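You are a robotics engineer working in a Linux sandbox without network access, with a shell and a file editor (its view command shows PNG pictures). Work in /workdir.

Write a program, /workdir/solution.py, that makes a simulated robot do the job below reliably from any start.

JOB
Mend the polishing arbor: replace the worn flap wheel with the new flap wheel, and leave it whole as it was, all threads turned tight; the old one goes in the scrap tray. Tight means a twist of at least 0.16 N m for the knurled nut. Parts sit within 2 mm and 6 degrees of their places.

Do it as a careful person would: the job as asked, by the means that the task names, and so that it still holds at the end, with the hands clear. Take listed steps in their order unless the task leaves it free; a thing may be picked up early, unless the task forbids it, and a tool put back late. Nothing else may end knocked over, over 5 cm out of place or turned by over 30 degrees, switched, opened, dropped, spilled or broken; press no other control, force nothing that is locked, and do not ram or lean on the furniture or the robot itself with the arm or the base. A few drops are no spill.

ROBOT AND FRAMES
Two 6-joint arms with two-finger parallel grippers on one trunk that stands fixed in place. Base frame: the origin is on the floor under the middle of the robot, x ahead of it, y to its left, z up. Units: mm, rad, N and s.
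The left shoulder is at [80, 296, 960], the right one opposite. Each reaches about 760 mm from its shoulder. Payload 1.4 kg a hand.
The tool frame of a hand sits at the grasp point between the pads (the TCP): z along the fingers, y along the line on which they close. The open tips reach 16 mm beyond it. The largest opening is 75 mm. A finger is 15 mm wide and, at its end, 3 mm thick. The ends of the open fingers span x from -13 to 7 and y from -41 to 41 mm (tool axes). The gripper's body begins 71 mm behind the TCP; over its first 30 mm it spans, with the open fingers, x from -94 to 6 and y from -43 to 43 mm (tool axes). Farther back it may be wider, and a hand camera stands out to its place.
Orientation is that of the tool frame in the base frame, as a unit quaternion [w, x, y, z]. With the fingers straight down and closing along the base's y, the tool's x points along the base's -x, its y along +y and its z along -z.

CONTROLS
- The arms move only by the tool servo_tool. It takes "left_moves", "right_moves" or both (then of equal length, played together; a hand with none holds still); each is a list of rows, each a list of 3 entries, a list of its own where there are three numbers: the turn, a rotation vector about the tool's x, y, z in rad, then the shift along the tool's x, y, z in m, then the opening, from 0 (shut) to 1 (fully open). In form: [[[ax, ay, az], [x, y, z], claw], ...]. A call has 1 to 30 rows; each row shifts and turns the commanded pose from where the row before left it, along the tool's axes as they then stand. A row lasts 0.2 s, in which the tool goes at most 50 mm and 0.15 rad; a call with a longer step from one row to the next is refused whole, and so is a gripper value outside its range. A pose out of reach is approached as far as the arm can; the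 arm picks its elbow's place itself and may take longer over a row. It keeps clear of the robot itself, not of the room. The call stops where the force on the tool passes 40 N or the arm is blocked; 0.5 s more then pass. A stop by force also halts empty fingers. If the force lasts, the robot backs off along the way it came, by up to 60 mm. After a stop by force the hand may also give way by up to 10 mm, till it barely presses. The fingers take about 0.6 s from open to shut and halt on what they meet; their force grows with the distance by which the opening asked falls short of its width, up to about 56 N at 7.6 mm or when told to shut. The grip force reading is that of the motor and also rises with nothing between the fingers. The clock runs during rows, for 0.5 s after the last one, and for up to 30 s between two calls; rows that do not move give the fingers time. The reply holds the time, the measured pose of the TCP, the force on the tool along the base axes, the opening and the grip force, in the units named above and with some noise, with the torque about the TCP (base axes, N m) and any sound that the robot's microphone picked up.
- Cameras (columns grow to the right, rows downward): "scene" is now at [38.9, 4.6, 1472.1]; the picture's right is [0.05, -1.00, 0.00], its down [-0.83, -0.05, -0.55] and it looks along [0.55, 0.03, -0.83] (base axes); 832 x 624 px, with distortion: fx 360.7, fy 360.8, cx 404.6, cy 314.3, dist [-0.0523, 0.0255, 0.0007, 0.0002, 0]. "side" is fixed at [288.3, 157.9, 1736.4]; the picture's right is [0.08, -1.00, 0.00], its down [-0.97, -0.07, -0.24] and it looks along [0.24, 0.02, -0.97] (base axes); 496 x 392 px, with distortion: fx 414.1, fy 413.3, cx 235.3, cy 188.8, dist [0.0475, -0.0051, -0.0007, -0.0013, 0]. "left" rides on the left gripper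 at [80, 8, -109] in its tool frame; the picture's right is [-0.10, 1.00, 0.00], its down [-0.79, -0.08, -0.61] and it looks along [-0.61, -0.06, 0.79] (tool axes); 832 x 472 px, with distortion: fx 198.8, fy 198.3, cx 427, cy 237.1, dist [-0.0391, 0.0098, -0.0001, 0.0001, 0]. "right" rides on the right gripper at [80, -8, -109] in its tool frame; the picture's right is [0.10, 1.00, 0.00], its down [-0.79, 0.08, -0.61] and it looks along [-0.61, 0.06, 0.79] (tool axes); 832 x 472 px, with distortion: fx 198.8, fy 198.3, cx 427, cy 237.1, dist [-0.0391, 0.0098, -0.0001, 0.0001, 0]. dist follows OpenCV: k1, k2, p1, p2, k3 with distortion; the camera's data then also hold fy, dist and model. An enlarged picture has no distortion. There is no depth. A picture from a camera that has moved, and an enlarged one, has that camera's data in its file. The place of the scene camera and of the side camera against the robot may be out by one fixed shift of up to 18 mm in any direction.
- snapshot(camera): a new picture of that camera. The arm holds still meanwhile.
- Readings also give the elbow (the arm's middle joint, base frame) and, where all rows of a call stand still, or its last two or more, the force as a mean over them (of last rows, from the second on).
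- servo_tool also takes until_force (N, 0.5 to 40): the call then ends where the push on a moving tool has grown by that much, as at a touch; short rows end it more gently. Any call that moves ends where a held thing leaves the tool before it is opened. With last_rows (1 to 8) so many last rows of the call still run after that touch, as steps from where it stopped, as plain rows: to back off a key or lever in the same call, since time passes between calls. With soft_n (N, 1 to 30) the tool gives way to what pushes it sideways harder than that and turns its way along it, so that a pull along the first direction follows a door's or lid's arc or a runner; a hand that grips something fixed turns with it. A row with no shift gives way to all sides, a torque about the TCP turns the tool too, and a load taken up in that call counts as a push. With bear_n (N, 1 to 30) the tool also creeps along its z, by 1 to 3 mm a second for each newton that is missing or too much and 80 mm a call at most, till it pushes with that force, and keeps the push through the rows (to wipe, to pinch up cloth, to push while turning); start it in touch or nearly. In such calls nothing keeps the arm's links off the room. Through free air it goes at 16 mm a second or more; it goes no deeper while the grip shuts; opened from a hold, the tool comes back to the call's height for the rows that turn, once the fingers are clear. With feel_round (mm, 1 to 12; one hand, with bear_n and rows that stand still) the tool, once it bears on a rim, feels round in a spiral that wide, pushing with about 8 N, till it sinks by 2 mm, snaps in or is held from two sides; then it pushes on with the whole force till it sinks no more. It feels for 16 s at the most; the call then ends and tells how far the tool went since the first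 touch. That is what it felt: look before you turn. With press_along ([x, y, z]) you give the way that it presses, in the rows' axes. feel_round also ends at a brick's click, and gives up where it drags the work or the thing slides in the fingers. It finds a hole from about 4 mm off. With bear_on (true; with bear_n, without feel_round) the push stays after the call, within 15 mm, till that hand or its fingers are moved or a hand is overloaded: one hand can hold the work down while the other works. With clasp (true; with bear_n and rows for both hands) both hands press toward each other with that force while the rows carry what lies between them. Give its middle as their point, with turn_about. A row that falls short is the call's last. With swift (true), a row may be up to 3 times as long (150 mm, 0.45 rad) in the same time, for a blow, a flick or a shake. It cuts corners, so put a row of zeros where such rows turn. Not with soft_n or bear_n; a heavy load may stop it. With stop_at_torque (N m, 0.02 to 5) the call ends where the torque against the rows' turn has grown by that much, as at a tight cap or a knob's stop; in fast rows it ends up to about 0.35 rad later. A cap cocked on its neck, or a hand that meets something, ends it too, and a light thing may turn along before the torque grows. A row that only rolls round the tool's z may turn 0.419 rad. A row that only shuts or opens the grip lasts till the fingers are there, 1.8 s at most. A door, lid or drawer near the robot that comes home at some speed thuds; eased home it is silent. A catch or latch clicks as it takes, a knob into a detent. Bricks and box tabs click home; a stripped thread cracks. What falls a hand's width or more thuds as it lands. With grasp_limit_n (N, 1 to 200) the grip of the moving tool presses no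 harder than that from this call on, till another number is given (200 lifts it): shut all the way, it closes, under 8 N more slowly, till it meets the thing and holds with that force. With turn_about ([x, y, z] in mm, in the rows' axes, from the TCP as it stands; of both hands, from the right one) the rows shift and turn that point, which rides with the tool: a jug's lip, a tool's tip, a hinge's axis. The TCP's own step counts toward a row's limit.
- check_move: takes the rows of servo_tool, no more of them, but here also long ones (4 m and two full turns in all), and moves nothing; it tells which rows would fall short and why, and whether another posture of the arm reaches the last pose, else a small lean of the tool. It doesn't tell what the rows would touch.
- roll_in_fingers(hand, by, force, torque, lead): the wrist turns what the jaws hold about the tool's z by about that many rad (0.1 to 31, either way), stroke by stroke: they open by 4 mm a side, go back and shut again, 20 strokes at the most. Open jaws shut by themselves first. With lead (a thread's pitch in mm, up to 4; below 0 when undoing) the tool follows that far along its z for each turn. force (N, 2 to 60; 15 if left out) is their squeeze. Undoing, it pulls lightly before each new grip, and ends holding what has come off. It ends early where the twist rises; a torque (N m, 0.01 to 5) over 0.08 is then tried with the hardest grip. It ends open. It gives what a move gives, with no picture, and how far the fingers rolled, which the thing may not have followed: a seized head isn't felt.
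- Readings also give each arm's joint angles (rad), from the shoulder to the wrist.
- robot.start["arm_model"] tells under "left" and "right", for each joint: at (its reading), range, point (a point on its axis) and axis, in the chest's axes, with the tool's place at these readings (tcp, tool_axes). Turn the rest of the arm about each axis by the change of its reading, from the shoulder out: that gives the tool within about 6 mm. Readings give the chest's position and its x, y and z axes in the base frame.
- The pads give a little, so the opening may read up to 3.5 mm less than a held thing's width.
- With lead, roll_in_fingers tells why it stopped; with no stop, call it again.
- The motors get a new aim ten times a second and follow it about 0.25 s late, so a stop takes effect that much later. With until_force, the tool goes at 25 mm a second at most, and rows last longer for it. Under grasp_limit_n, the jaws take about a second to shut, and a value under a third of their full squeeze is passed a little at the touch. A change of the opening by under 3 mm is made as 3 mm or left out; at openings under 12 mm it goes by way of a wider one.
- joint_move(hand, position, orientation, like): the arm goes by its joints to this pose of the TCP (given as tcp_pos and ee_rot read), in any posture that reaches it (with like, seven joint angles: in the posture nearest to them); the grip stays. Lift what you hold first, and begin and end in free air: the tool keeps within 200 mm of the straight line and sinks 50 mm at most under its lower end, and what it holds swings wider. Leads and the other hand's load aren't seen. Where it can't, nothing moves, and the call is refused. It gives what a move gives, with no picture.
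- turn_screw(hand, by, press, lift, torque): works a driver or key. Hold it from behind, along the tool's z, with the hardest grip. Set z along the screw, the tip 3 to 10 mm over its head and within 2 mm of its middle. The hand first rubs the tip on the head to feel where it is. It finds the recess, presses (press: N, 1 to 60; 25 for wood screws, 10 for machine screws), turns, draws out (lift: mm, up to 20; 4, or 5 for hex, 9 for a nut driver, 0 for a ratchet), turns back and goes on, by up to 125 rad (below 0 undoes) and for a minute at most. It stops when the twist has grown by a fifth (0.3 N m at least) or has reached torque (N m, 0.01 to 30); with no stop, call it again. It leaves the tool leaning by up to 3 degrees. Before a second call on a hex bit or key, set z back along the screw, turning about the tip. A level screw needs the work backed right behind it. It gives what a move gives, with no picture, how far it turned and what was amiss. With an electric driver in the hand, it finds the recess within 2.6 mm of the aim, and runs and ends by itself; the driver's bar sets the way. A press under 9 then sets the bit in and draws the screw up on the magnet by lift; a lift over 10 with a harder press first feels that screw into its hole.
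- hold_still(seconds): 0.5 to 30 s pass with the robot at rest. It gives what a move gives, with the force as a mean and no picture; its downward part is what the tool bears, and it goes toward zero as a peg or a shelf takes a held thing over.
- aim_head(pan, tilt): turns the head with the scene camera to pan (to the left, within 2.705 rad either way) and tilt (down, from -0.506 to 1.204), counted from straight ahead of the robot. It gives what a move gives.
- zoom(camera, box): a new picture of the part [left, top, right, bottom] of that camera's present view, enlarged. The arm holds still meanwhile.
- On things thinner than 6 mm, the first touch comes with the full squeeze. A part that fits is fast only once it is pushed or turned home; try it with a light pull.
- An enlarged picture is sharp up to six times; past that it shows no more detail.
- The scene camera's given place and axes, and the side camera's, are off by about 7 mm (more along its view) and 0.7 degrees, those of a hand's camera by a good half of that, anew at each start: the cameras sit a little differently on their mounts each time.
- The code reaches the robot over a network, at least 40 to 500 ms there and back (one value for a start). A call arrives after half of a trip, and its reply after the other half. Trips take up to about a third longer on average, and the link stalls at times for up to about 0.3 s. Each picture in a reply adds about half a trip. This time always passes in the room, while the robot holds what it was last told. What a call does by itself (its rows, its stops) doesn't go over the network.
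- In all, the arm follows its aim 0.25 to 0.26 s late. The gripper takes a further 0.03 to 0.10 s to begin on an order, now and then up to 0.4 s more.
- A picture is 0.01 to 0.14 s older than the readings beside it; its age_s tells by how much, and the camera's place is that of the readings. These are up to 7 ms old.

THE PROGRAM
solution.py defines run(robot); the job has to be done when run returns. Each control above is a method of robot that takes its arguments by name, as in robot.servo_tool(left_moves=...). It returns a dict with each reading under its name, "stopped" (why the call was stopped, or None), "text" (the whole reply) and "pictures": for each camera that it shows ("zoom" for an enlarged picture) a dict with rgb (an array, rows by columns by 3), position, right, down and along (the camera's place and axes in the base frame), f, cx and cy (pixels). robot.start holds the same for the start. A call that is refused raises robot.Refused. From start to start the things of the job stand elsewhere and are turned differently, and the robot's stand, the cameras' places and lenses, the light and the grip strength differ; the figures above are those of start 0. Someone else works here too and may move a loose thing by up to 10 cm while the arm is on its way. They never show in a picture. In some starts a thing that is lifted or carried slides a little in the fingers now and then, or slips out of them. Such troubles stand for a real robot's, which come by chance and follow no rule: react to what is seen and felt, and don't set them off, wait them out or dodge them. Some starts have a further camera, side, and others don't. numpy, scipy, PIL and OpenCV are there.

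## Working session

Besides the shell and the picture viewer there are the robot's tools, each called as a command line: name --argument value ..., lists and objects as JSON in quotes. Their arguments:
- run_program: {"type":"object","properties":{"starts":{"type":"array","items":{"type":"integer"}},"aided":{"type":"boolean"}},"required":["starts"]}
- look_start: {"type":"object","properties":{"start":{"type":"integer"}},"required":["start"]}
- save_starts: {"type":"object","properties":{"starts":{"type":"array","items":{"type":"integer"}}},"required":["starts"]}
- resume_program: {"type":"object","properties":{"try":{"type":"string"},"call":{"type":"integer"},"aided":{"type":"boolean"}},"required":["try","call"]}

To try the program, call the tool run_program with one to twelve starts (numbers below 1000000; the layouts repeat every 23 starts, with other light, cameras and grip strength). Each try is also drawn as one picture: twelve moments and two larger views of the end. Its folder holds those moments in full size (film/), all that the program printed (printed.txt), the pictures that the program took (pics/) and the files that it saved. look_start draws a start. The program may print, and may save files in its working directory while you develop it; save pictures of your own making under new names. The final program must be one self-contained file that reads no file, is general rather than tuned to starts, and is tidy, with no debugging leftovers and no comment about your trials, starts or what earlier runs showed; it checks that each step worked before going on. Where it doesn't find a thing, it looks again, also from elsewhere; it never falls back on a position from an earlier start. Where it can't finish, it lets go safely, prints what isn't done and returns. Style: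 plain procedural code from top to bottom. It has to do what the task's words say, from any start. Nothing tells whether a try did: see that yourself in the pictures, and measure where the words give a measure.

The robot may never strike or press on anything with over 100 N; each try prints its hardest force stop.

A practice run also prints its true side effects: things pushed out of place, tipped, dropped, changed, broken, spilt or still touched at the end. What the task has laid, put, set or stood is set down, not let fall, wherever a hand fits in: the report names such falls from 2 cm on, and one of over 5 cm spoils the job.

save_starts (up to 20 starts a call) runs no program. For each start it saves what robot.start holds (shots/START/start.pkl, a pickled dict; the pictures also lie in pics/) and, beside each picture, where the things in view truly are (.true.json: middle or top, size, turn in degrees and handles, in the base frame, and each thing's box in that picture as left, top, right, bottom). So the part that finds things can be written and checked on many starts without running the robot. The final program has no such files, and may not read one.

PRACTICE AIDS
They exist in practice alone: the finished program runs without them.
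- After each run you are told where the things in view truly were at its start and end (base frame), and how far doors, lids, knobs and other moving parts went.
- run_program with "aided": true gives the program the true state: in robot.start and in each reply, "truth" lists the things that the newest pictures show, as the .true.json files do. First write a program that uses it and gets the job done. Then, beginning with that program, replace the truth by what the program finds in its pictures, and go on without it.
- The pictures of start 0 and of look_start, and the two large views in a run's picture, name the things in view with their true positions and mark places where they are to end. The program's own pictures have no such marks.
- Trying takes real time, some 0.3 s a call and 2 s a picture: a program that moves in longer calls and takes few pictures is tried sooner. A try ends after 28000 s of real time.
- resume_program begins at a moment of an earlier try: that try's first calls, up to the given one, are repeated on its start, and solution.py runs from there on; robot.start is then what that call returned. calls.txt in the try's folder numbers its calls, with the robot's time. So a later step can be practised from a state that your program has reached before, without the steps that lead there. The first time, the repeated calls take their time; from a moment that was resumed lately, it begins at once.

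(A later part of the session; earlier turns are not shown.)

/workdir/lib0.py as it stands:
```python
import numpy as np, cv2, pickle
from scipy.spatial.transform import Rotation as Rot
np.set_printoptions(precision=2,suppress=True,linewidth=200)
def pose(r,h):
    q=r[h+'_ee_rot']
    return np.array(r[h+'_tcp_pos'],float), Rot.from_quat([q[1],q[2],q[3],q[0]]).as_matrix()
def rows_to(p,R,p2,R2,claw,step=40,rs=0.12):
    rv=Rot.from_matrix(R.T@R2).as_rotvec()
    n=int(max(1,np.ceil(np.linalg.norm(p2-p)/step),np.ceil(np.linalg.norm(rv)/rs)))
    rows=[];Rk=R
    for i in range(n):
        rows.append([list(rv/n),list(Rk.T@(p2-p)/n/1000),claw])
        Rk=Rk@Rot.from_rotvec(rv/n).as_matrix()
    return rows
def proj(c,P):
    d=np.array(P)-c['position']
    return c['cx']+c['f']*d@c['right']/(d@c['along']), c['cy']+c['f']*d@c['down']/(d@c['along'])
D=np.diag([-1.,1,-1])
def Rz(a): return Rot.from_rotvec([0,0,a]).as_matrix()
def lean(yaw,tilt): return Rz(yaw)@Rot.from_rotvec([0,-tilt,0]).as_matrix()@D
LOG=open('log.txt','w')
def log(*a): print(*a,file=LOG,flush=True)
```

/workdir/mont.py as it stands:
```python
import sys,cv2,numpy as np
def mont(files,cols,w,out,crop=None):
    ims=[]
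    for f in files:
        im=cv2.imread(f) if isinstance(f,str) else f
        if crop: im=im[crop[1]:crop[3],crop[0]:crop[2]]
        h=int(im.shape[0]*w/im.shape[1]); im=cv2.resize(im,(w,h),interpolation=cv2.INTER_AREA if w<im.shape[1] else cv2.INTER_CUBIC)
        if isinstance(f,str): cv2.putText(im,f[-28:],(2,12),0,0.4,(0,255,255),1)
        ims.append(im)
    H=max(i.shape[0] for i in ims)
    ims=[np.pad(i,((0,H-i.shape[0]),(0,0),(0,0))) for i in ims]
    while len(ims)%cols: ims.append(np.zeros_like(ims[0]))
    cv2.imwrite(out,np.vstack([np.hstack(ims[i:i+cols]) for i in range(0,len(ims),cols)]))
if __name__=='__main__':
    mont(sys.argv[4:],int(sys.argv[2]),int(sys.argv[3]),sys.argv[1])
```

View /workdir/v/a.png

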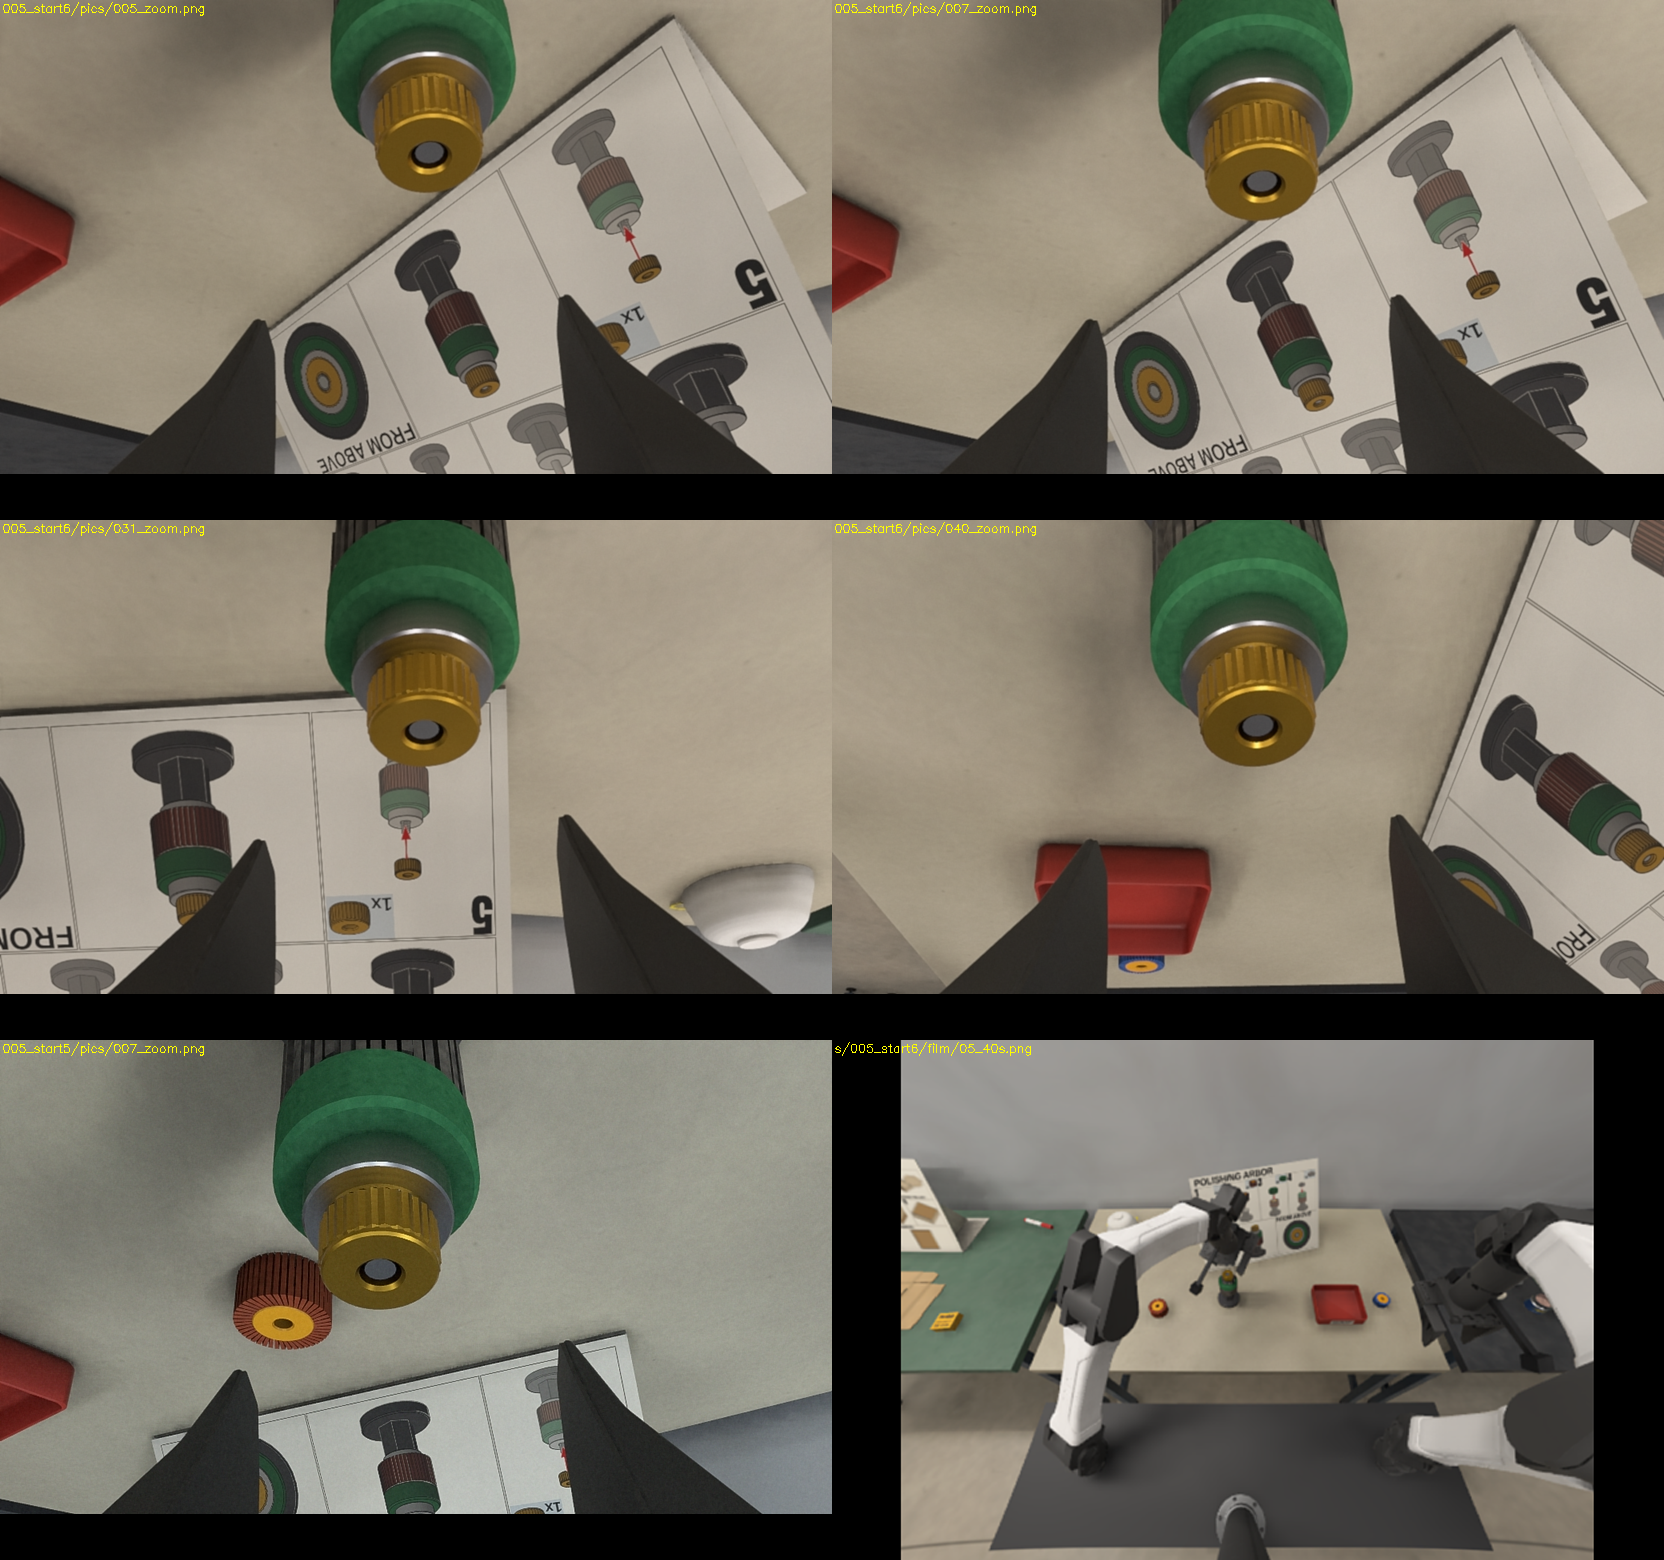

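```bash
cd /workdir
cat lib0.py > solution.py; cat >> solution.py <<'E'
def run(robot):
    r=robot.start
    p,R=pose(r,'right'); 
    robot.servo_tool(right_moves=rows_to(p,R,np.array([250,-400,1000.]),D,1))
    cmd=list(pose(r,'left'))
    out=[]
    def go(p2,R2,claw=1,**k):
        r=robot.servo_tool(left_moves=rows_to(cmd[0],cmd[1],np.array(p2,float),R2,claw,**k))
        cmd[0]=np.array(p2,float);cmd[1]=R2
        return r
    c=robot.start['pictures']['scene']
    go([330,100,960],lean(-0.6,0.2))
    for P,R,cl in (([400,0,960],lean(-1.57,0.5),1),([400,0,960],lean(-1.57,0.5),0),([400,50,960],lean(0,0.5),1)):
        r=go(P,R,cl)
        r=robot.hold_still(seconds=0.5)
        p,R=pose(r,'left')
        u,v=proj(c,p+R@[-10,0,-50])
        z=robot.zoom(camera='scene',box=[int(u-90),int(v-67),int(u+90),int(v+67)])['pictures']['zoom']
        z2=robot.zoom(camera='left',box=[327,170,527,283])['pictures']['zoom']
        out.append((p,R,z,z2))
    pickle.dump(out,open('log.pkl','wb'))
E
```

```text
(no output)
```

run_program --starts '[9]'

```text
start 9: the program ran to its end; ended at 17 s after 14 calls; force stops 0; side effects: none; picture: runs/006_start9/film.png
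truly, at the start (base frame, mm): polishing arbor middle [524.0, 196.0, 804.0], turned -78.0 degrees; new flap wheel middle [663.0, 216.0, 755.0], turned -91.0 degrees; fleece wheel middle [524.0, 196.0, 832.0], turned -78.0 degrees; arbor flange middle [524.0, 196.0, 847.0], turned -78.0 degrees; knurled nut middle [524.0, 196.0, 861.0], turned -78.0 degrees; worn flap wheel middle [524.0, 196.0, 807.0], turned -78.0 degrees; scrap tray top [585.0, -160.0, 744.0], turned -90.0 degrees; polishing compound bar middle [525.0, 530.0, 750.0], turned -79.0 degrees; scrap tray middle [585.0, -160.0, 757.0], turned -90.0 degrees
truly, at the end (base frame, mm): polishing arbor middle [524.0, 196.0, 804.0], turned -78.0 degrees; new flap wheel middle [663.0, 216.0, 755.0], turned -91.0 degrees; fleece wheel middle [524.0, 196.0, 832.0], turned -78.0 degrees; arbor flange middle [524.0, 196.0, 847.0], turned -78.0 degrees; knurled nut middle [524.0, 196.0, 861.0], turned -78.0 degrees; worn flap wheel middle [524.0, 196.0, 807.0], turned -78.0 degrees; scrap tray top [585.0, -160.0, 744.0], turned -90.0 degrees; scrap tray middle [585.0, -160.0, 757.0], turned -90.0 degrees; small flap wheel middle [605.0, -310.0, 750.0], turned -103.0 degrees
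```

```bash
cd /workdir; cat > t1.py <<'E'
from lib0 import *; from mont import mont
O=pickle.load(open('runs/006_start9/log.pkl','rb'))
ims=[]
for i,(p,R,z,z2) in enumerate(O):
    im=(255*(z['rgb'][...,::-1]/255.)**0.55).astype(np.uint8).copy()
    if i<2:
        y=37.5*np.sign((R.T@(p-z['position']))[1])*(1-i)
        xs,zs=np.meshgrid(np.arange(-110,110,.25),np.arange(-140,40,.25))
        P=p+np.stack([xs,xs*0+y,zs],-1)@R.T
        u,v=proj(z,P); im=cv2.remap(im,u.astype('f4'),v.astype('f4'),1)
        for k in range(-100,101,20): cv2.line(im,(4*(k+110),0),(4*(k+110),720),(0,0,255) if k==0 else (0,160,0),1); cv2.line(im,(0,4*(k+140)),(880,4*(k+140)),(0,0,255) if k==0 else (0,160,0),1)
        ims.append(im)
    else: ims.append(im)
ims.append((255*(O[2][3]['rgb'][...,::-1]/255.)**0.55).astype(np.uint8))
mont(ims,2,800,'v/a.png')
E
python3 t1.py
```

```text
(no output)
```

View /workdir/v/a.png

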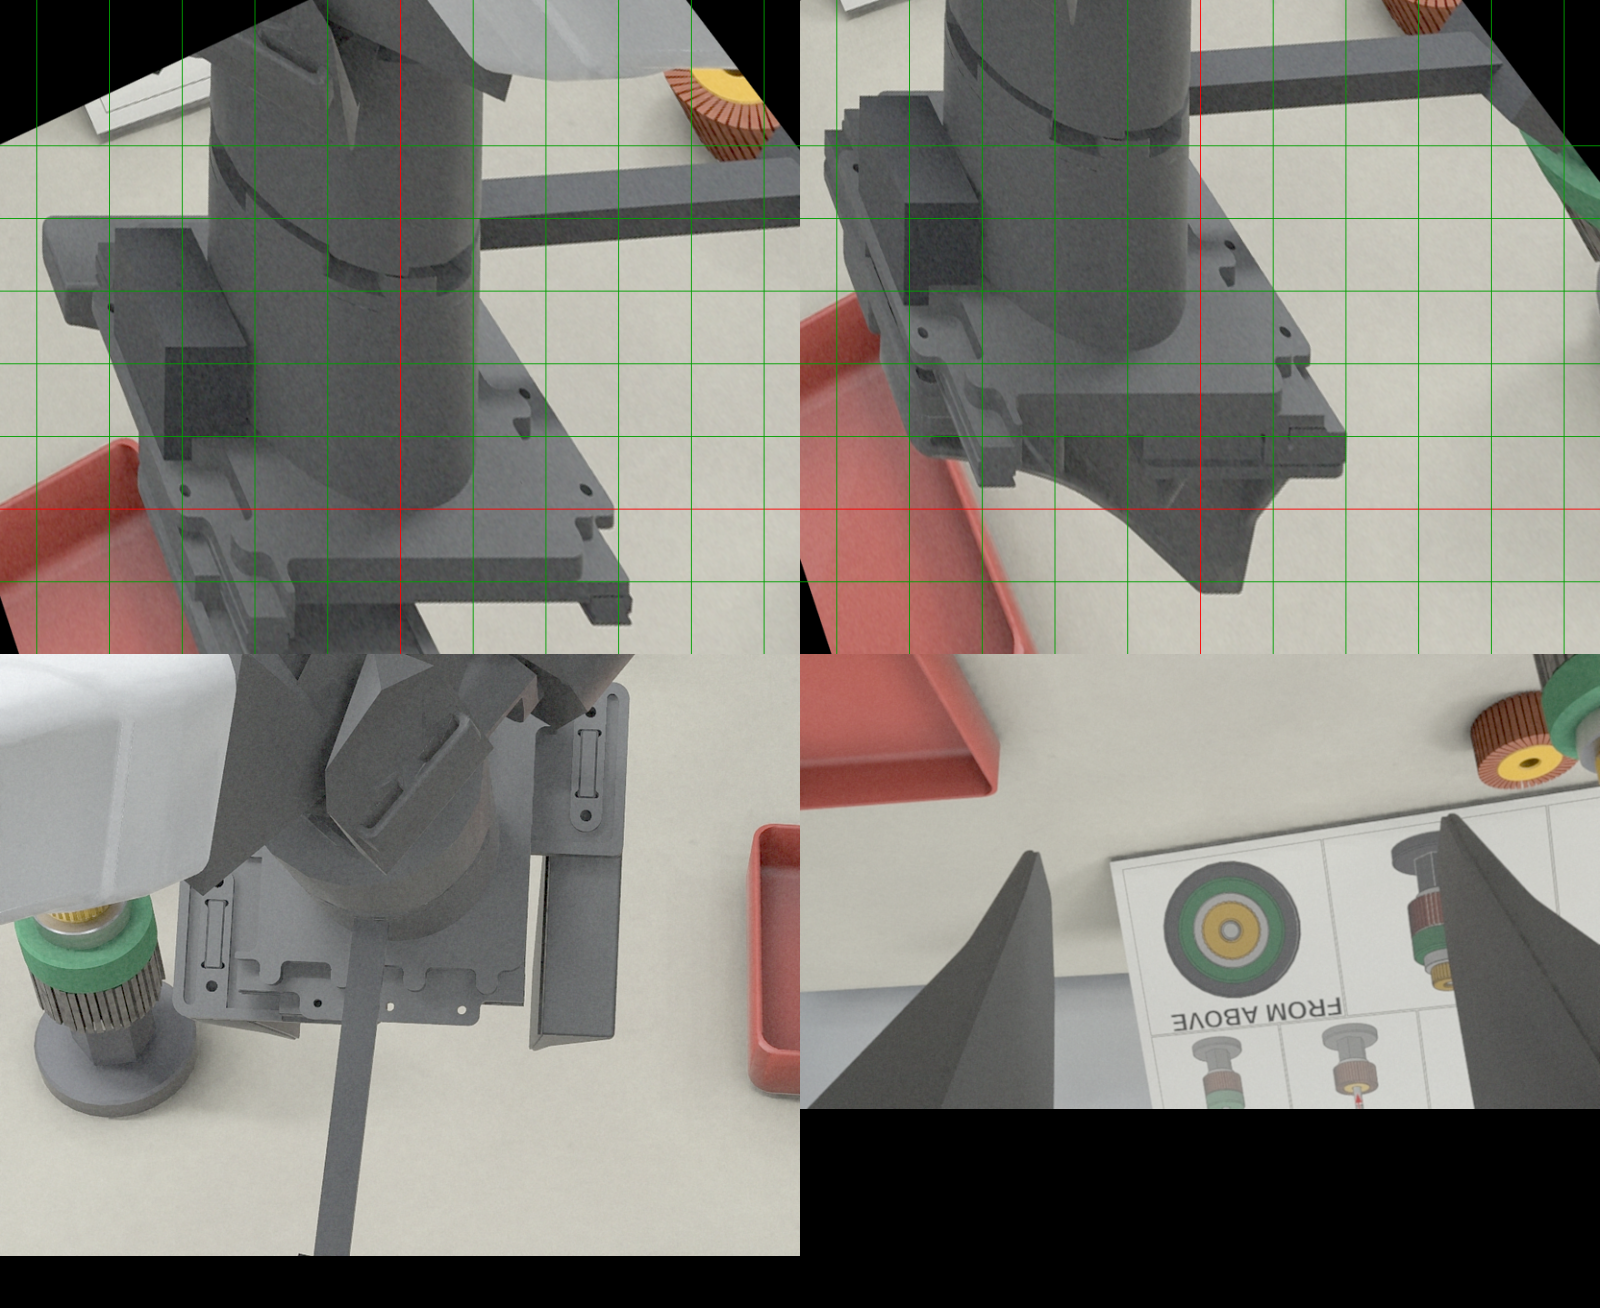

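```bash
cd /workdir
cat > vis.py <<'E'
# ---------------------------------------------------------------- outlines in pictures

# Weights on the logarithms of red, green and blue; each is higher inside an outline than outside.
PAINTS = {'dark': (-.33, -.34, -.33), 'light': (.2, .8, 0), 'green': (-1, 1, 0), 'grey': (1, -1, 0),
          'warm': (.7, 0, -.7), 'any': (0, 0, 0)}


def unit(v):
    return v / np.linalg.norm(v, axis=-1, keepdims=True)


def turn(vector):
    return Rot.from_rotvec(vector).as_matrix()


def project(view, points):
    d = (points - view['at']) @ view['axes'].T
    return view['centre'] + view['f'] * d[..., :2] / np.maximum(d[..., 2:], 1.0)


def ray(view, pixels):
    d = (np.asarray(pixels, float) - view['centre']) / view['f']
    return np.concatenate([d, np.ones_like(d[..., :1])], -1) @ view['axes']


def make_view(picture):
    rgb = cv2.GaussianBlur(picture['rgb'].astype(np.float32), (0, 0), 0.8)
    return {'at': np.array(picture['position'], float), 'f': float(picture['f']), 'rgb': rgb,
            'axes': Rot.from_matrix([picture['right'], picture['down'], picture['along']]).as_matrix(),
            'centre': np.array([picture['cx'], picture['cy']], float), 'log': np.log(rgb + 8)}


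def hidden(points, eye, solids):
    """Which points lie behind one of the solids, each (foot, axis, radius, height)."""
    out = np.zeros(len(points), bool)
    for foot, axis, radius, height in solids:
        a, d = points - foot, eye - points
        az, dz = a @ axis, d @ axis
        dz = np.where(abs(dz) < 1e-6, 1e-6, dz)
        a, d = a - az[:, None] * axis, d - dz[:, None] * axis
        ends = np.sort([(0.3 - az) / dz, (height - 0.3 - az) / dz], axis=0)
        lo, hi = np.maximum(ends[0], 0), np.minimum(ends[1], 1)
        t = np.clip(-(a * d).sum(1) / ((d * d).sum(1) + 1e-9), lo, np.maximum(lo, hi))
        out |= (hi > lo) & (np.linalg.norm(a + t[:, None] * d, axis=1) < radius - 0.3)
    return out


def solids_of(model, foot, axis):
    return [(foot + lo * axis, axis, radius, hi - lo) for radius, lo, hi in model['solids']]


def outline(model, foot, axis, view, others=()):
    """Visible points of a round model, with a second point along and a third point outside of each."""
    to_eye = view['at'] - foot
    height = to_eye @ axis
    away = np.linalg.norm(to_eye - height * axis)
    near = (to_eye - height * axis) / away
    side = np.cross(axis, near)
    rows, paints, names = [], [], []
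    for index, (kind, radius, lo, hi, paint) in enumerate(model['edges']):
        graze = np.arccos(min(radius / away, 1.0))
        if kind == 'side':
            z = np.tile(np.linspace(lo, hi, max(2, int((hi - lo) / 1.5))), 2)
            angle = np.repeat([graze, -graze], len(z) // 2)
        else:
            first, last = {'near': (-graze, graze), 'far': (graze, 2 * np.pi - graze), 'ring': (0, 2 * np.pi)}[kind]
            count = int(np.clip(radius * (last - first) / 1.5, 8, 50))
            angle = first + (last - first) * (np.arange(count) + 0.5) / count
            z = np.full(count, float(lo))
        out = np.outer(np.cos(angle), near) + np.outer(np.sin(angle), side)
        point = foot + radius * out + np.outer(z, axis)
        along = np.tile(axis, (len(z), 1)) if kind == 'side' else np.cross(axis, out)
        rows.append(np.stack([point, point + 0.1 * along, point + 0.1 * out], 1))
        paints += [PAINTS[paint]] * len(z)
        names += [index] * len(z)
    rows, paints, names = np.concatenate(rows), np.array(paints, np.float32), np.array(names)
    seen = ~hidden(rows[:, 0], view['at'], solids_of(model, foot, axis) + list(others))
    return rows[seen], paints[seen], names[seen]


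def normals_of(view, rows):
    pixels = project(view, rows)
    along = unit(pixels[:, 1] - pixels[:, 0])
    normal = along[:, ::-1] * [1, -1]
    return pixels[:, 0], normal * np.where((normal * (pixels[:, 2] - pixels[:, 0])).sum(1) < 0, -1, 1)[:, None]


def edge_profiles(view, pixels, normal, paints, reach):
    """Strength, 0 to 1, of the expected edge at each whole pixel within reach along each normal."""
    steps = np.arange(-reach - 1, reach + 2)
    values = 0
    for slide in (-1.5, 0, 1.5):
        at = (pixels + slide * normal[:, ::-1] * [1, -1])[:, None] + steps[:, None] * normal[:, None]
        at = at.astype(np.float32)
        values = values + cv2.remap(view['log'], at[..., 0], at[..., 1], cv2.INTER_LINEAR,
                                    borderMode=cv2.BORDER_REPLICATE) / 3
    fall = values[:, :-2] - values[:, 2:]
    drop = np.where(paints.any(1)[:, None], (fall * paints[:, None]).sum(2), abs(fall).mean(2))
    drop = np.maximum(drop, 0)
    return drop / (drop + 0.12)


def usable(view, pixels):
    height, width = view['rgb'].shape[:2]
    ok = (pixels > 3).all(1) & (pixels < [width - 4, height - 4]).all(1)
    if 'covered' in view:
        at = np.clip(pixels, 0, [width - 1, height - 1]).astype(int)
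        ok &= view['covered'][at[:, 1], at[:, 0]] == 0
    return ok


def pixel_shifts(view, points, normal):
    """Pixels along each normal for a millimetre of each point along x, y and z."""
    base = project(view, points)
    return np.stack([((project(view, points + e) - base) * normal).sum(1) * 10 for e in np.eye(3) * 0.1], 1)


def best_shift(view, rows, paints, across, deep):
    """The shift, up to so many mm across and along the line of sight, that lays the outline on edges."""
    middle = rows[:, 0].mean(0)
    sight = middle - view['at']
    scale = view['f'] / (sight @ view['axes'][2])
    reach = int(across * scale * 1.42) + 3
    shrink = max(1.0, reach / 20)
    grid = np.arange(-across * scale, across * scale + 0.1, shrink * 1.2)
    grid = np.stack(np.meshgrid(grid, grid), -1).reshape(-1, 2)
    best = (-1.0, np.zeros(3))
    for depth in np.linspace(-deep, deep, 2 * int(deep / np.linalg.norm(sight) / 0.025) + 3):
        shift = depth * unit(sight)
        pixels, normal = normals_of(view, rows + shift)
        ok = usable(view, pixels)
        if ok.sum() < 10:
            continue
        profiles = edge_profiles(view, pixels[ok], normal[ok], paints[ok], reach)
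        profiles = cv2.dilate(profiles, np.ones((1, 2 * int(shrink / 2) + 1), np.uint8))
        scores = profiles[np.arange(ok.sum()), np.rint(grid @ normal[ok].T).astype(int) + reach].mean(1)
        if scores.max() > best[0]:
            move = grid[scores.argmax()] * ((sight + shift) @ view['axes'][2]) / view['f']
            best = (scores.max(), shift + move @ view['axes'][:2])
    return best[1]


def edge_offsets(view, rows, paints, width):
    """Offset and strength of the likeliest edge near each outline point."""
    pixels, normal = normals_of(view, rows)
    reach = int(2.5 * width) + 2
    profiles = edge_profiles(view, pixels, normal, paints, reach)
    steps = np.arange(1 - reach, reach)
    left, mid, right = profiles[:, :-2], profiles[:, 1:-1], profiles[:, 2:]
    peaks = np.where((mid >= left) & (mid > right), mid, 0)
    pick = np.arange(len(rows)), (peaks * np.exp(-0.5 * (steps / width) ** 2)).argmax(1)
    fine = 0.5 * (right[pick] - left[pick]) / np.maximum(2 * mid[pick] - left[pick] - right[pick], 1e-6)
    ok = usable(view, pixels)
    return steps[pick[1]] + np.clip(fine, -0.5, 0.5), peaks[pick] * ok, normal, ok


def fit(view, shape, foot, axis, across=6.0, deep=6.0, lean=0.0):
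    """Lay shape(foot, axis) on the picture's edges; lean is how far, in rad, its axis may be off.

    Returns the foot, the axis and the share of the outline that lies on an edge."""
    foot, axis = np.array(foot, float), unit(np.array(axis, float))
    rows, paints = shape(foot, axis)[:2]
    if len(rows) < 10:
        return foot, axis, 0.0
    if across:
        foot = foot + best_shift(view, rows, paints, across, deep)
    guess, start = axis, foot
    for width in (6, 5, 4, 3, 2.5, 2, 1.5, 1.5, 1.5):
        rows, paints = shape(foot, axis)[:2]
        if len(rows) < 10:
            return foot, axis, 0.0
        offset, strength, normal, ok = edge_offsets(view, rows, paints, width)
        middle = rows[:, 0].mean(0)
        shifts = pixel_shifts(view, rows[:, 0], normal)
        design = np.hstack([shifts, np.cross(rows[:, 0] - middle, shifts)])
        prior = np.r_[np.full(3, 1 / max(deep, 1.0) ** 2), np.full(3, 1 / max(lean, 1e-5) ** 2)] * 4
        pull = np.r_[start - foot, np.cross(axis, guess)]
        step = np.zeros(6)
        for _ in range(4):
            weight = strength ** 2 / (1 + ((offset - design @ step) / (0.5 * width)) ** 2)
            step = np.linalg.solve(design.T * weight @ design + np.diag(prior),
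                                   design.T @ (weight * offset) + prior * pull)
        foot = middle + step[:3] + turn(step[3:]) @ (foot - middle)
        axis = turn(step[3:]) @ axis
    hits = (abs(offset - design @ step) < 1.3) & (strength > 0.25)
    return foot, axis, hits.sum() / max(ok.sum(), 0.4 * len(ok), 10)
E
cat > models.py <<'E'
def disc(radius,height,bevel,paint):
    return [('far',radius-bevel,height,0,paint),('side',radius,bevel,height-bevel,paint),('near',radius-bevel,0,0,paint)]
NUT={'solids':[(14.3,0,16)],'edges':[('far',14.3,16,0,'warm'),('side',15,1,15,'warm'),('near',5.0,15,0,'dark')][:2]+[('ring',6.0,16,0,'any')]}
FLANGE={'solids':[(19.3,0,11)],'edges':[('far',19.3,11,0,'grey'),('side',20,1,10,'grey'),('near',20,0.5,0,'grey')]}
FLEECE={'solids':[(26.5,0,20)],'edges':[('far',26.3,20,0,'green'),('side',28,2,18,'green'),('near',28,2,0,'green')]}
WORN={'solids':[(28,0,30)],'edges':[('side',27.5,2,28,'dark')]}
BASE={'solids':[(35.5,0,12),(17,0,46),(20,46,52)],'edges':[('far',35.5,12,0,'dark'),('side',36,1,11,'dark'),('near',36,0.3,0,'dark')]}
def stack(*parts):
    m={'solids':[],'edges':[]}
    for p,z in parts:
        m['solids']+=[(r,a+z,b+z) for r,a,b in p['solids']]
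        m['edges']+=[(k,r,a+z,b+z,c) for k,r,a,b,c in p['edges']]
    return m
FULL=stack((BASE,0),(WORN,52),(FLEECE,82),(FLANGE,102),(NUT,113))
E
cat > dbg.py <<'E'
import numpy as np, cv2, pickle, json, glob
from scipy.spatial.transform import Rotation as Rot
np.set_printoptions(precision=2,suppress=True,linewidth=200)
from mont import mont
def loadpic(f):
    p=json.load(open(f[:-4]+'.json')); p['rgb']=cv2.imread(f)[...,::-1]; return p
def overlay(G,view,rows,paints,k=2,pad=25,crop=True,gamma=0.8):
    im=(255*(view['rgb'][...,::-1]/255.)**gamma).astype(np.uint8)
    im=cv2.resize(im,None,fx=k,fy=k,interpolation=cv2.INTER_CUBIC)
    off,st,n,ok=G['edge_offsets'](view,rows,paints,1.5)
    px=G['project'](view,rows[:,0])
    for p,o,s,g in zip(px,off,st,ok):
        if g: cv2.circle(im,tuple(int(v) for v in np.rint(((p+.5)*k-.5)*16)),20,(255,255,0) if abs(o)<1.3 and s>.25 else (255,0,255),-1,cv2.LINE_AA,4)
    if crop and ok.any():
        a=np.maximum(px[ok].min(0)-pad,0)*k;b=(px[ok].max(0)+pad)*k
        im=im[int(a[1]):int(b[1]),int(a[0]):int(b[0])]
    return im
def tile(ims,cols,out,size=500):
    o=[]
    for im in ims:
        s=size/max(im.shape[:2]); im=cv2.resize(im,None,fx=s,fy=s,interpolation=cv2.INTER_AREA)
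        o.append(np.pad(im,((0,size-im.shape[0]),(0,size-im.shape[1]),(0,0))))
    while len(o)%cols:o.append(o[0]*0)
    cv2.imwrite(out,np.vstack([np.hstack(o[i:i+cols]) for i in range(0,len(o),cols)]))
E
cat > t2.py <<'E'
from dbg import *
exec(open('vis.py').read()); exec(open('models.py').read())
import time
ims=[]
for f,A in (('runs/003_start0/pics/015_zoom.png',[451,165]),('runs/003_start0/pics/023_zoom.png',[451,165]),('runs/005_start5/pics/007_zoom.png',[366,136]),('runs/005_start6/pics/031_zoom.png',[516,34])):
    v=make_view(loadpic(f)); sh=lambda a,b:outline(FULL,a,b,v)
    t=time.time()
    foot,ax,q=fit(v,sh,A+[740],[0,0,1],20,20,0.1)
    foot,ax,q=fit(v,sh,foot,ax,0,20,0.1)
    print(foot,np.degrees(ax[:2]),foot+127*ax-(A+[867]),q,time.time()-t)
    rows,p,names=sh(foot,ax); off,st,n,ok=edge_offsets(v,rows,p,2)
    sc=np.linalg.norm(pixel_shifts(v,rows[:,0],n),axis=1)
    print(' '.join('%d:%.2f'%(i,np.median((off/sc)[(names==i)&(st>.25)])) for i in np.unique(names[st>.25])))
    ims.append(overlay(globals(),v,rows,p,3))
tile(ims,2,'v/a.png',750)
for i,e in enumerate(FULL['edges']):print(i,e,end='; ')
E
python3 t2.py
```

```text
[441.07 159.42 754.37] [-0.08  0.17] [-10.11  -5.21  14.37] 0.6283987915407855 0.25362443923950195
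0:-0.44 1:-0.52 2:-0.05 4:0.44 5:-0.48 6:0.16 7:0.30 8:-0.23 9:-0.12 10:-0.01 11:0.17 12:0.15
[450.05 166.74 745.44] [-0.06  0.03] [-1.08  1.81  5.44] 0.7692307692307693 0.21155166625976562
0:-0.04 1:-0.18 2:-0.07 4:0.39 5:-0.38 6:0.10 7:0.46 8:-0.07 9:-0.79 10:-0.30 11:0.07 12:0.09
[360.56 130.67 746.53] [-0.52  0.9 ] [-6.59 -3.34  6.5 ] 0.6108786610878661 0.12651896476745605
4:0.25 5:-0.35 6:0.03 7:0.49 8:-0.02 9:-0.29 10:-0.05 11:0.30 12:0.21
[510.42  39.62 733.79] [ 2.69 -0.72] [ 0.39  4.02 -6.36] 0.6331877729257642 0.1271677017211914
4:0.39 5:-0.47 6:0.05 7:0.43 8:-0.04 9:-0.25 10:-0.08 11:0.28 12:0.22
0 ('far', 35.5, 12, 0, 'dark'); 1 ('side', 36, 1, 11, 'dark'); 2 ('near', 36, 0.3, 0, 'dark'); 3 ('side', 27.5, 54, 80, 'dark'); 4 ('far', 26.3, 102, 82, 'green'); 5 ('side', 28, 84, 100, 'green'); 6 ('near', 28, 84, 82, 'green'); 7 ('far', 19.3, 113, 102, 'grey'); 8 ('side', 20, 103, 112, 'grey'); 9 ('near', 20, 102.5, 102, 'grey'); 10 ('far', 14.3, 129, 113, 'warm'); 11 ('side', 15, 114, 128, 'warm'); 12 ('ring', 6.0, 129, 113, 'any'); 
```

View /workdir/v/a.png

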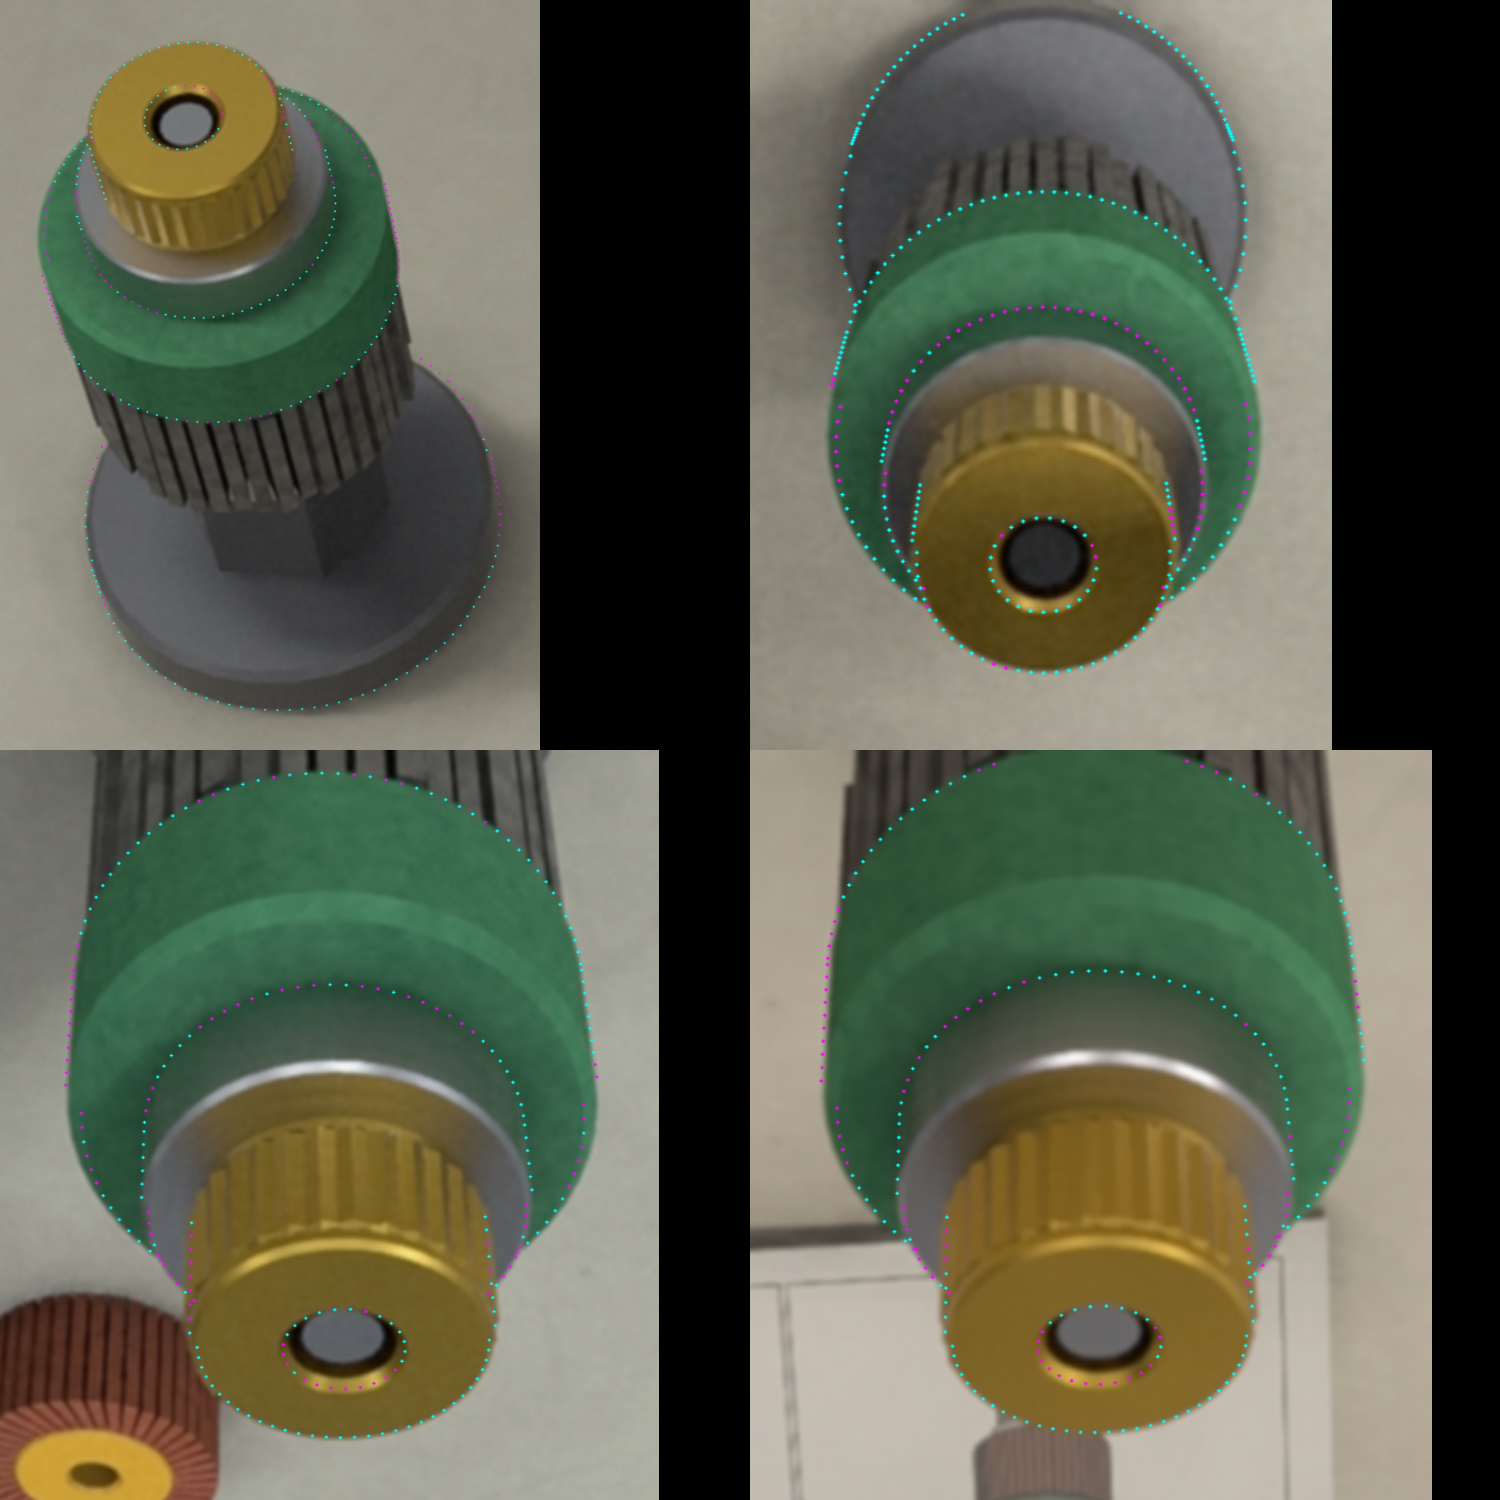

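```bash
cd /workdir; python3 - <<'E'
s=open('vis.py').read()
a=s.index('def solids_of'); b=s.index('def normals_of')
s=s[:a]+'''def solids_of(model, foot, axis):
    return [(foot + lo[1] * axis, axis, min(lo[0], hi[0]), hi[1] - lo[1])
            for profile, _ in model['hulls'] for lo, hi in zip(profile, profile[1:])]


def outline(model, foot, axis, view, others=()):
    """Visible points of a round model, each with a point along the outline and one outside of it."""
    height = (view['at'] - foot) @ axis
    near = view['at'] - foot - height * axis
    away = np.linalg.norm(near)
    near = near / away
    lines = [((r, z, 0), (r, z, np.pi), paint) for r, z, paint in model['rings']]
    for profile, paint in model['hulls']:
        angle = 0.0 if height > profile[0][1] else np.pi
        for (r0, z0), (r1, z1) in zip(profile, profile[1:]):
            graze = np.arccos(np.clip((r0 + (r1 - r0) / (z1 - z0) * (height - z0)) / away, -1, 1))
            lines.append(((r0, z0, angle), (r0, z0, graze), paint))
            if 0 < graze < np.pi:
                lines.append(((r0, z0, graze), (r1, z1, graze), paint))
            angle = graze
        lines.append(((*profile[-1], angle), (*profile[-1], np.pi * (height > profile[-1][1])), paint))
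    rows, paints, names = [], [], []
    for first, last, paint in lines:
        span = np.subtract(last, first)
        count = int(np.hypot(span[1], first[0] * span[2]) / min(1.5, first[0] / 6))
        if paint is None or not count:
            continue
        r, z, angle = (first + np.outer((np.arange(count) + 0.5) / count, span)).T
        for side in (np.cross(axis, near), np.cross(near, axis)):
            out = np.outer(np.cos(angle), near) + np.outer(np.sin(angle), side)
            point = foot + r[:, None] * out + np.outer(z, axis)
            along = unit(span[0] * out + span[1] * axis + span[2] * np.cross(axis, out))
            rows.append(np.stack([point, point + 0.1 * along, point + 0.1 * out], 1))
            paints += [PAINTS[paint]] * count
            names += ['%g,%g%s' % (first[0], first[1], '|' if span[1] else '')] * count
    rows, paints, names = np.concatenate(rows), np.array(paints, np.float32), np.array(names)
    seen = ~hidden(rows[:, 0], view['at'], solids_of(model, foot, axis) + list(others))
    return rows[seen], paints[seen], names[seen]


'''+s[b:]
s=s.replace("'log': np.log(rgb + 8)}","}").replace("float), }","float)}")
s=s.replace("cv2.remap(view['log']","cv2.remap(view['rgb']")
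s=s.replace("    fall = values[:, :-2] - values[:, 2:]\n","    level = cv2.blur(values, (9, 1), borderType=cv2.BORDER_REPLICATE) + 8\n    fall = (values[:, :-2] - values[:, 2:]) / level[:, 1:-1]\n")
s=s.replace("steps = np.arange(-reach - 1, reach + 2)","steps = np.arange(-reach - 4, reach + 5)").replace("    return drop / (drop + 0.12)","    return (drop / (drop + 0.12))[:, 3:-3]")
s=s.replace("np.maximum(dz","np.maximum(dz").replace("(0.3 - az) / dz, (height - 0.3 - az) / dz","(0.1 - az) / dz, (height - 0.1 - az) / dz")
open('vis.py','w').write(s)
E
cat > models.py <<'E'
def disc(radius, height, bevel, z=0):
    return [(radius - bevel, z), (radius, z + bevel), (radius, z + height - bevel), (radius - bevel, z + height)]
NUT={'hulls':[(disc(15,16,1),'warm')],'rings':[(6.2,16,'any')]}
FLANGE={'hulls':[(disc(20,11,0.6),'grey')],'rings':[]}
FLEECE={'hulls':[(disc(27.7,20,1.6),'green')],'rings':[]}
WORN={'hulls':[([(27.5,0),(27.5,30)],None)],'rings':[]}
BASE={'hulls':[(disc(36,12,1),'dark'),([(15,12),(15,46)],None),([(20,46),(20,52)],None)],'rings':[]}
def stack(*parts):
    return {'hulls':[([(r,z+lift) for r,z in prof],paint) for p,lift in parts for prof,paint in p['hulls']],
            'rings':[(r,z+lift,paint) for p,lift in parts for r,z,paint in p['rings']]}
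FULL=stack((BASE,0),(WORN,52),(FLEECE,82),(FLANGE,102),(NUT,113))
E
sed -i "s/'%d:%.2f'/'%s:%.2f'/; /^for i,e in/d" t2.py; python3 t2.py
cat > t3.py <<'E'
from dbg import *
exec(open('vis.py').read())
O=pickle.load(open('runs/006_start9/log.pkl','rb'))
p,R,_,z=O[2]
v=make_view(z)
print(R.T@(v['at']-p), v['axes']@R)
g=v['rgb'].max(2)
m=(g<62).astype(np.uint8)
n,lab,st,c=cv2.connectedComponentsWithStats(m)
im=v['rgb'].astype(np.uint8)[...,::-1].copy()
for sx in (150,750):
    k=lab[450,sx]
    cs=cv2.findContours((lab==k).astype(np.uint8),0,1)[0][0]
    print(cv2.approxPolyDP(cs,1.2,True).reshape(-1,2).tolist())
cv2.imwrite('v/a.png',np.hstack([cv2.resize((255*(im[150:330,x:x+180]/255)**.6).astype(np.uint8),None,fx=4,fy=4,interpolation=cv2.INTER_CUBIC) for x in (130,620)]))
for s in range(3):
  for h in ('left','right'):
    st=pickle.load(open(f'shots/{s}/start.pkl','rb'));q=st[h+'_ee_rot'];R=Rot.from_quat(q[1:]+q[:1]).as_matrix()
    v=make_view(st['pictures'][h]);print(R.T@(v['at']-st[h+'_tcp_pos']),(v['axes']@R).ravel()*100)
E
python3 t3.py
```

```text
[442.31 159.96 750.65] [0.51 0.35] [-7.57 -4.28 10.64] 0.7857142857142857 0.19466638565063477
15,114:0.05 15,114|:0.38 15,128:0.08 20,102.6:-0.03 20,102.6|:-0.15 20,112.4:-0.08 27.7,100.4:0.03 27.7,83.6:0.28 27.7,83.6|:0.02 36,1:-0.10 36,11:-0.24 36,1|:-0.41 6.2,129:0.07
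[449.91 166.74 744.22] [0.16 0.07] [-0.74  1.89  4.22] 0.8337662337662337 0.21923255920410156
15,114:-0.11 15,114|:-0.02 15,128:-0.01 20,102.6:-0.84 20,102.6|:-0.07 20,112.4:0.06 27.7,100.4:-0.06 27.7,83.6:0.21 27.7,83.6|:0.03 36,1:-0.14 36,11:-0.26 36,1|:-0.23 6.2,129:-0.00
[359.16 131.98 746.6 ] [0.23 0.19] [-6.33 -3.59  6.6 ] 0.8169014084507042 0.2345736026763916
14,129:0.11 15,114:-0.08 15,114|:0.41 15,128:-0.18 20,102.6:-0.19 20,102.6|:-0.04 20,112.4:-0.10 27.7,100.4:-0.05 27.7,83.6:0.03 27.7,83.6|:-0.06 6.2,129:0.11
[508.89  39.76 733.92] [ 3.51 -0.77] [ 0.68  4.05 -6.33] 0.8095238095238095 0.22285819053649902
14,113:-0.21 14,129:0.11 15,114:0.00 15,114|:0.39 15,128:-0.12 20,102.6:-0.12 20,102.6|:-0.05 20,112.4:-0.02 27.7,100.4:-0.08 27.7,83.6:0.08 27.7,83.6|:-0.15 6.2,129:0.13
[  80.18    8.2  -109.1 ] [[-0.1   1.   -0.  ]
 [-0.79 -0.08 -0.61]
 [-0.61 -0.06  0.79]]
[[246, 207], [237, 205], [231, 210], [173, 302], [132, 345], [129, 346], [9, 473], [262, 473], [263, 336], [261, 320], [260, 259], [251, 220]]
[[623, 197], [616, 204], [617, 219], [622, 224], [633, 228], [638, 228], [637, 214], [640, 211], [655, 204], [660, 204], [662, 206], [657, 208], [661, 233], [660, 242], [657, 234], [655, 209], [654, 208], [644, 212], [640, 215], [645, 247], [657, 242], [665, 243], [665, 247], [662, 249], [663, 255], [664, 253], [665, 254], [663, 259], [666, 271], [665, 274], [668, 281], [666, 283], [652, 283], [648, 252], [643, 253], [633, 262], [636, 293], [638, 297], [639, 312], [649, 305], [653, 307], [653, 304], [666, 301], [668, 304], [665, 306], [671, 305], [673, 307], [674, 321], [682, 354], [702, 473], [831, 473], [831, 303], [763, 255], [681, 167], [675, 167], [668, 171], [667, 182], [664, 185], [638, 190]]
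[  80.28    7.33 -108.92] [ -9.81  99.52   0.02 -78.61  -7.73 -61.32 -61.02  -6.03  78.99]
[  79.57   -7.95 -109.71] [  9.66  99.53   0.14 -78.61   7.72 -61.33 -61.05   5.81  78.99]
[  80.95    7.75 -108.84] [ -9.88  99.51   0.02 -78.8   -7.81 -61.07 -60.77  -6.05  79.19]
[  80.1    -8.64 -109.26] [  9.49  99.55  -0.03 -78.76   7.49 -61.16 -60.89   5.83  79.11]
[  80.95    8.07 -108.92] [ -9.79  99.52   0.04 -78.54  -7.71 -61.41 -61.11  -6.04  78.92]
[  80.16   -8.78 -109.73] [  9.77  99.52  -0.03 -78.66   7.7  -61.26 -60.96   6.01  79.04]
```

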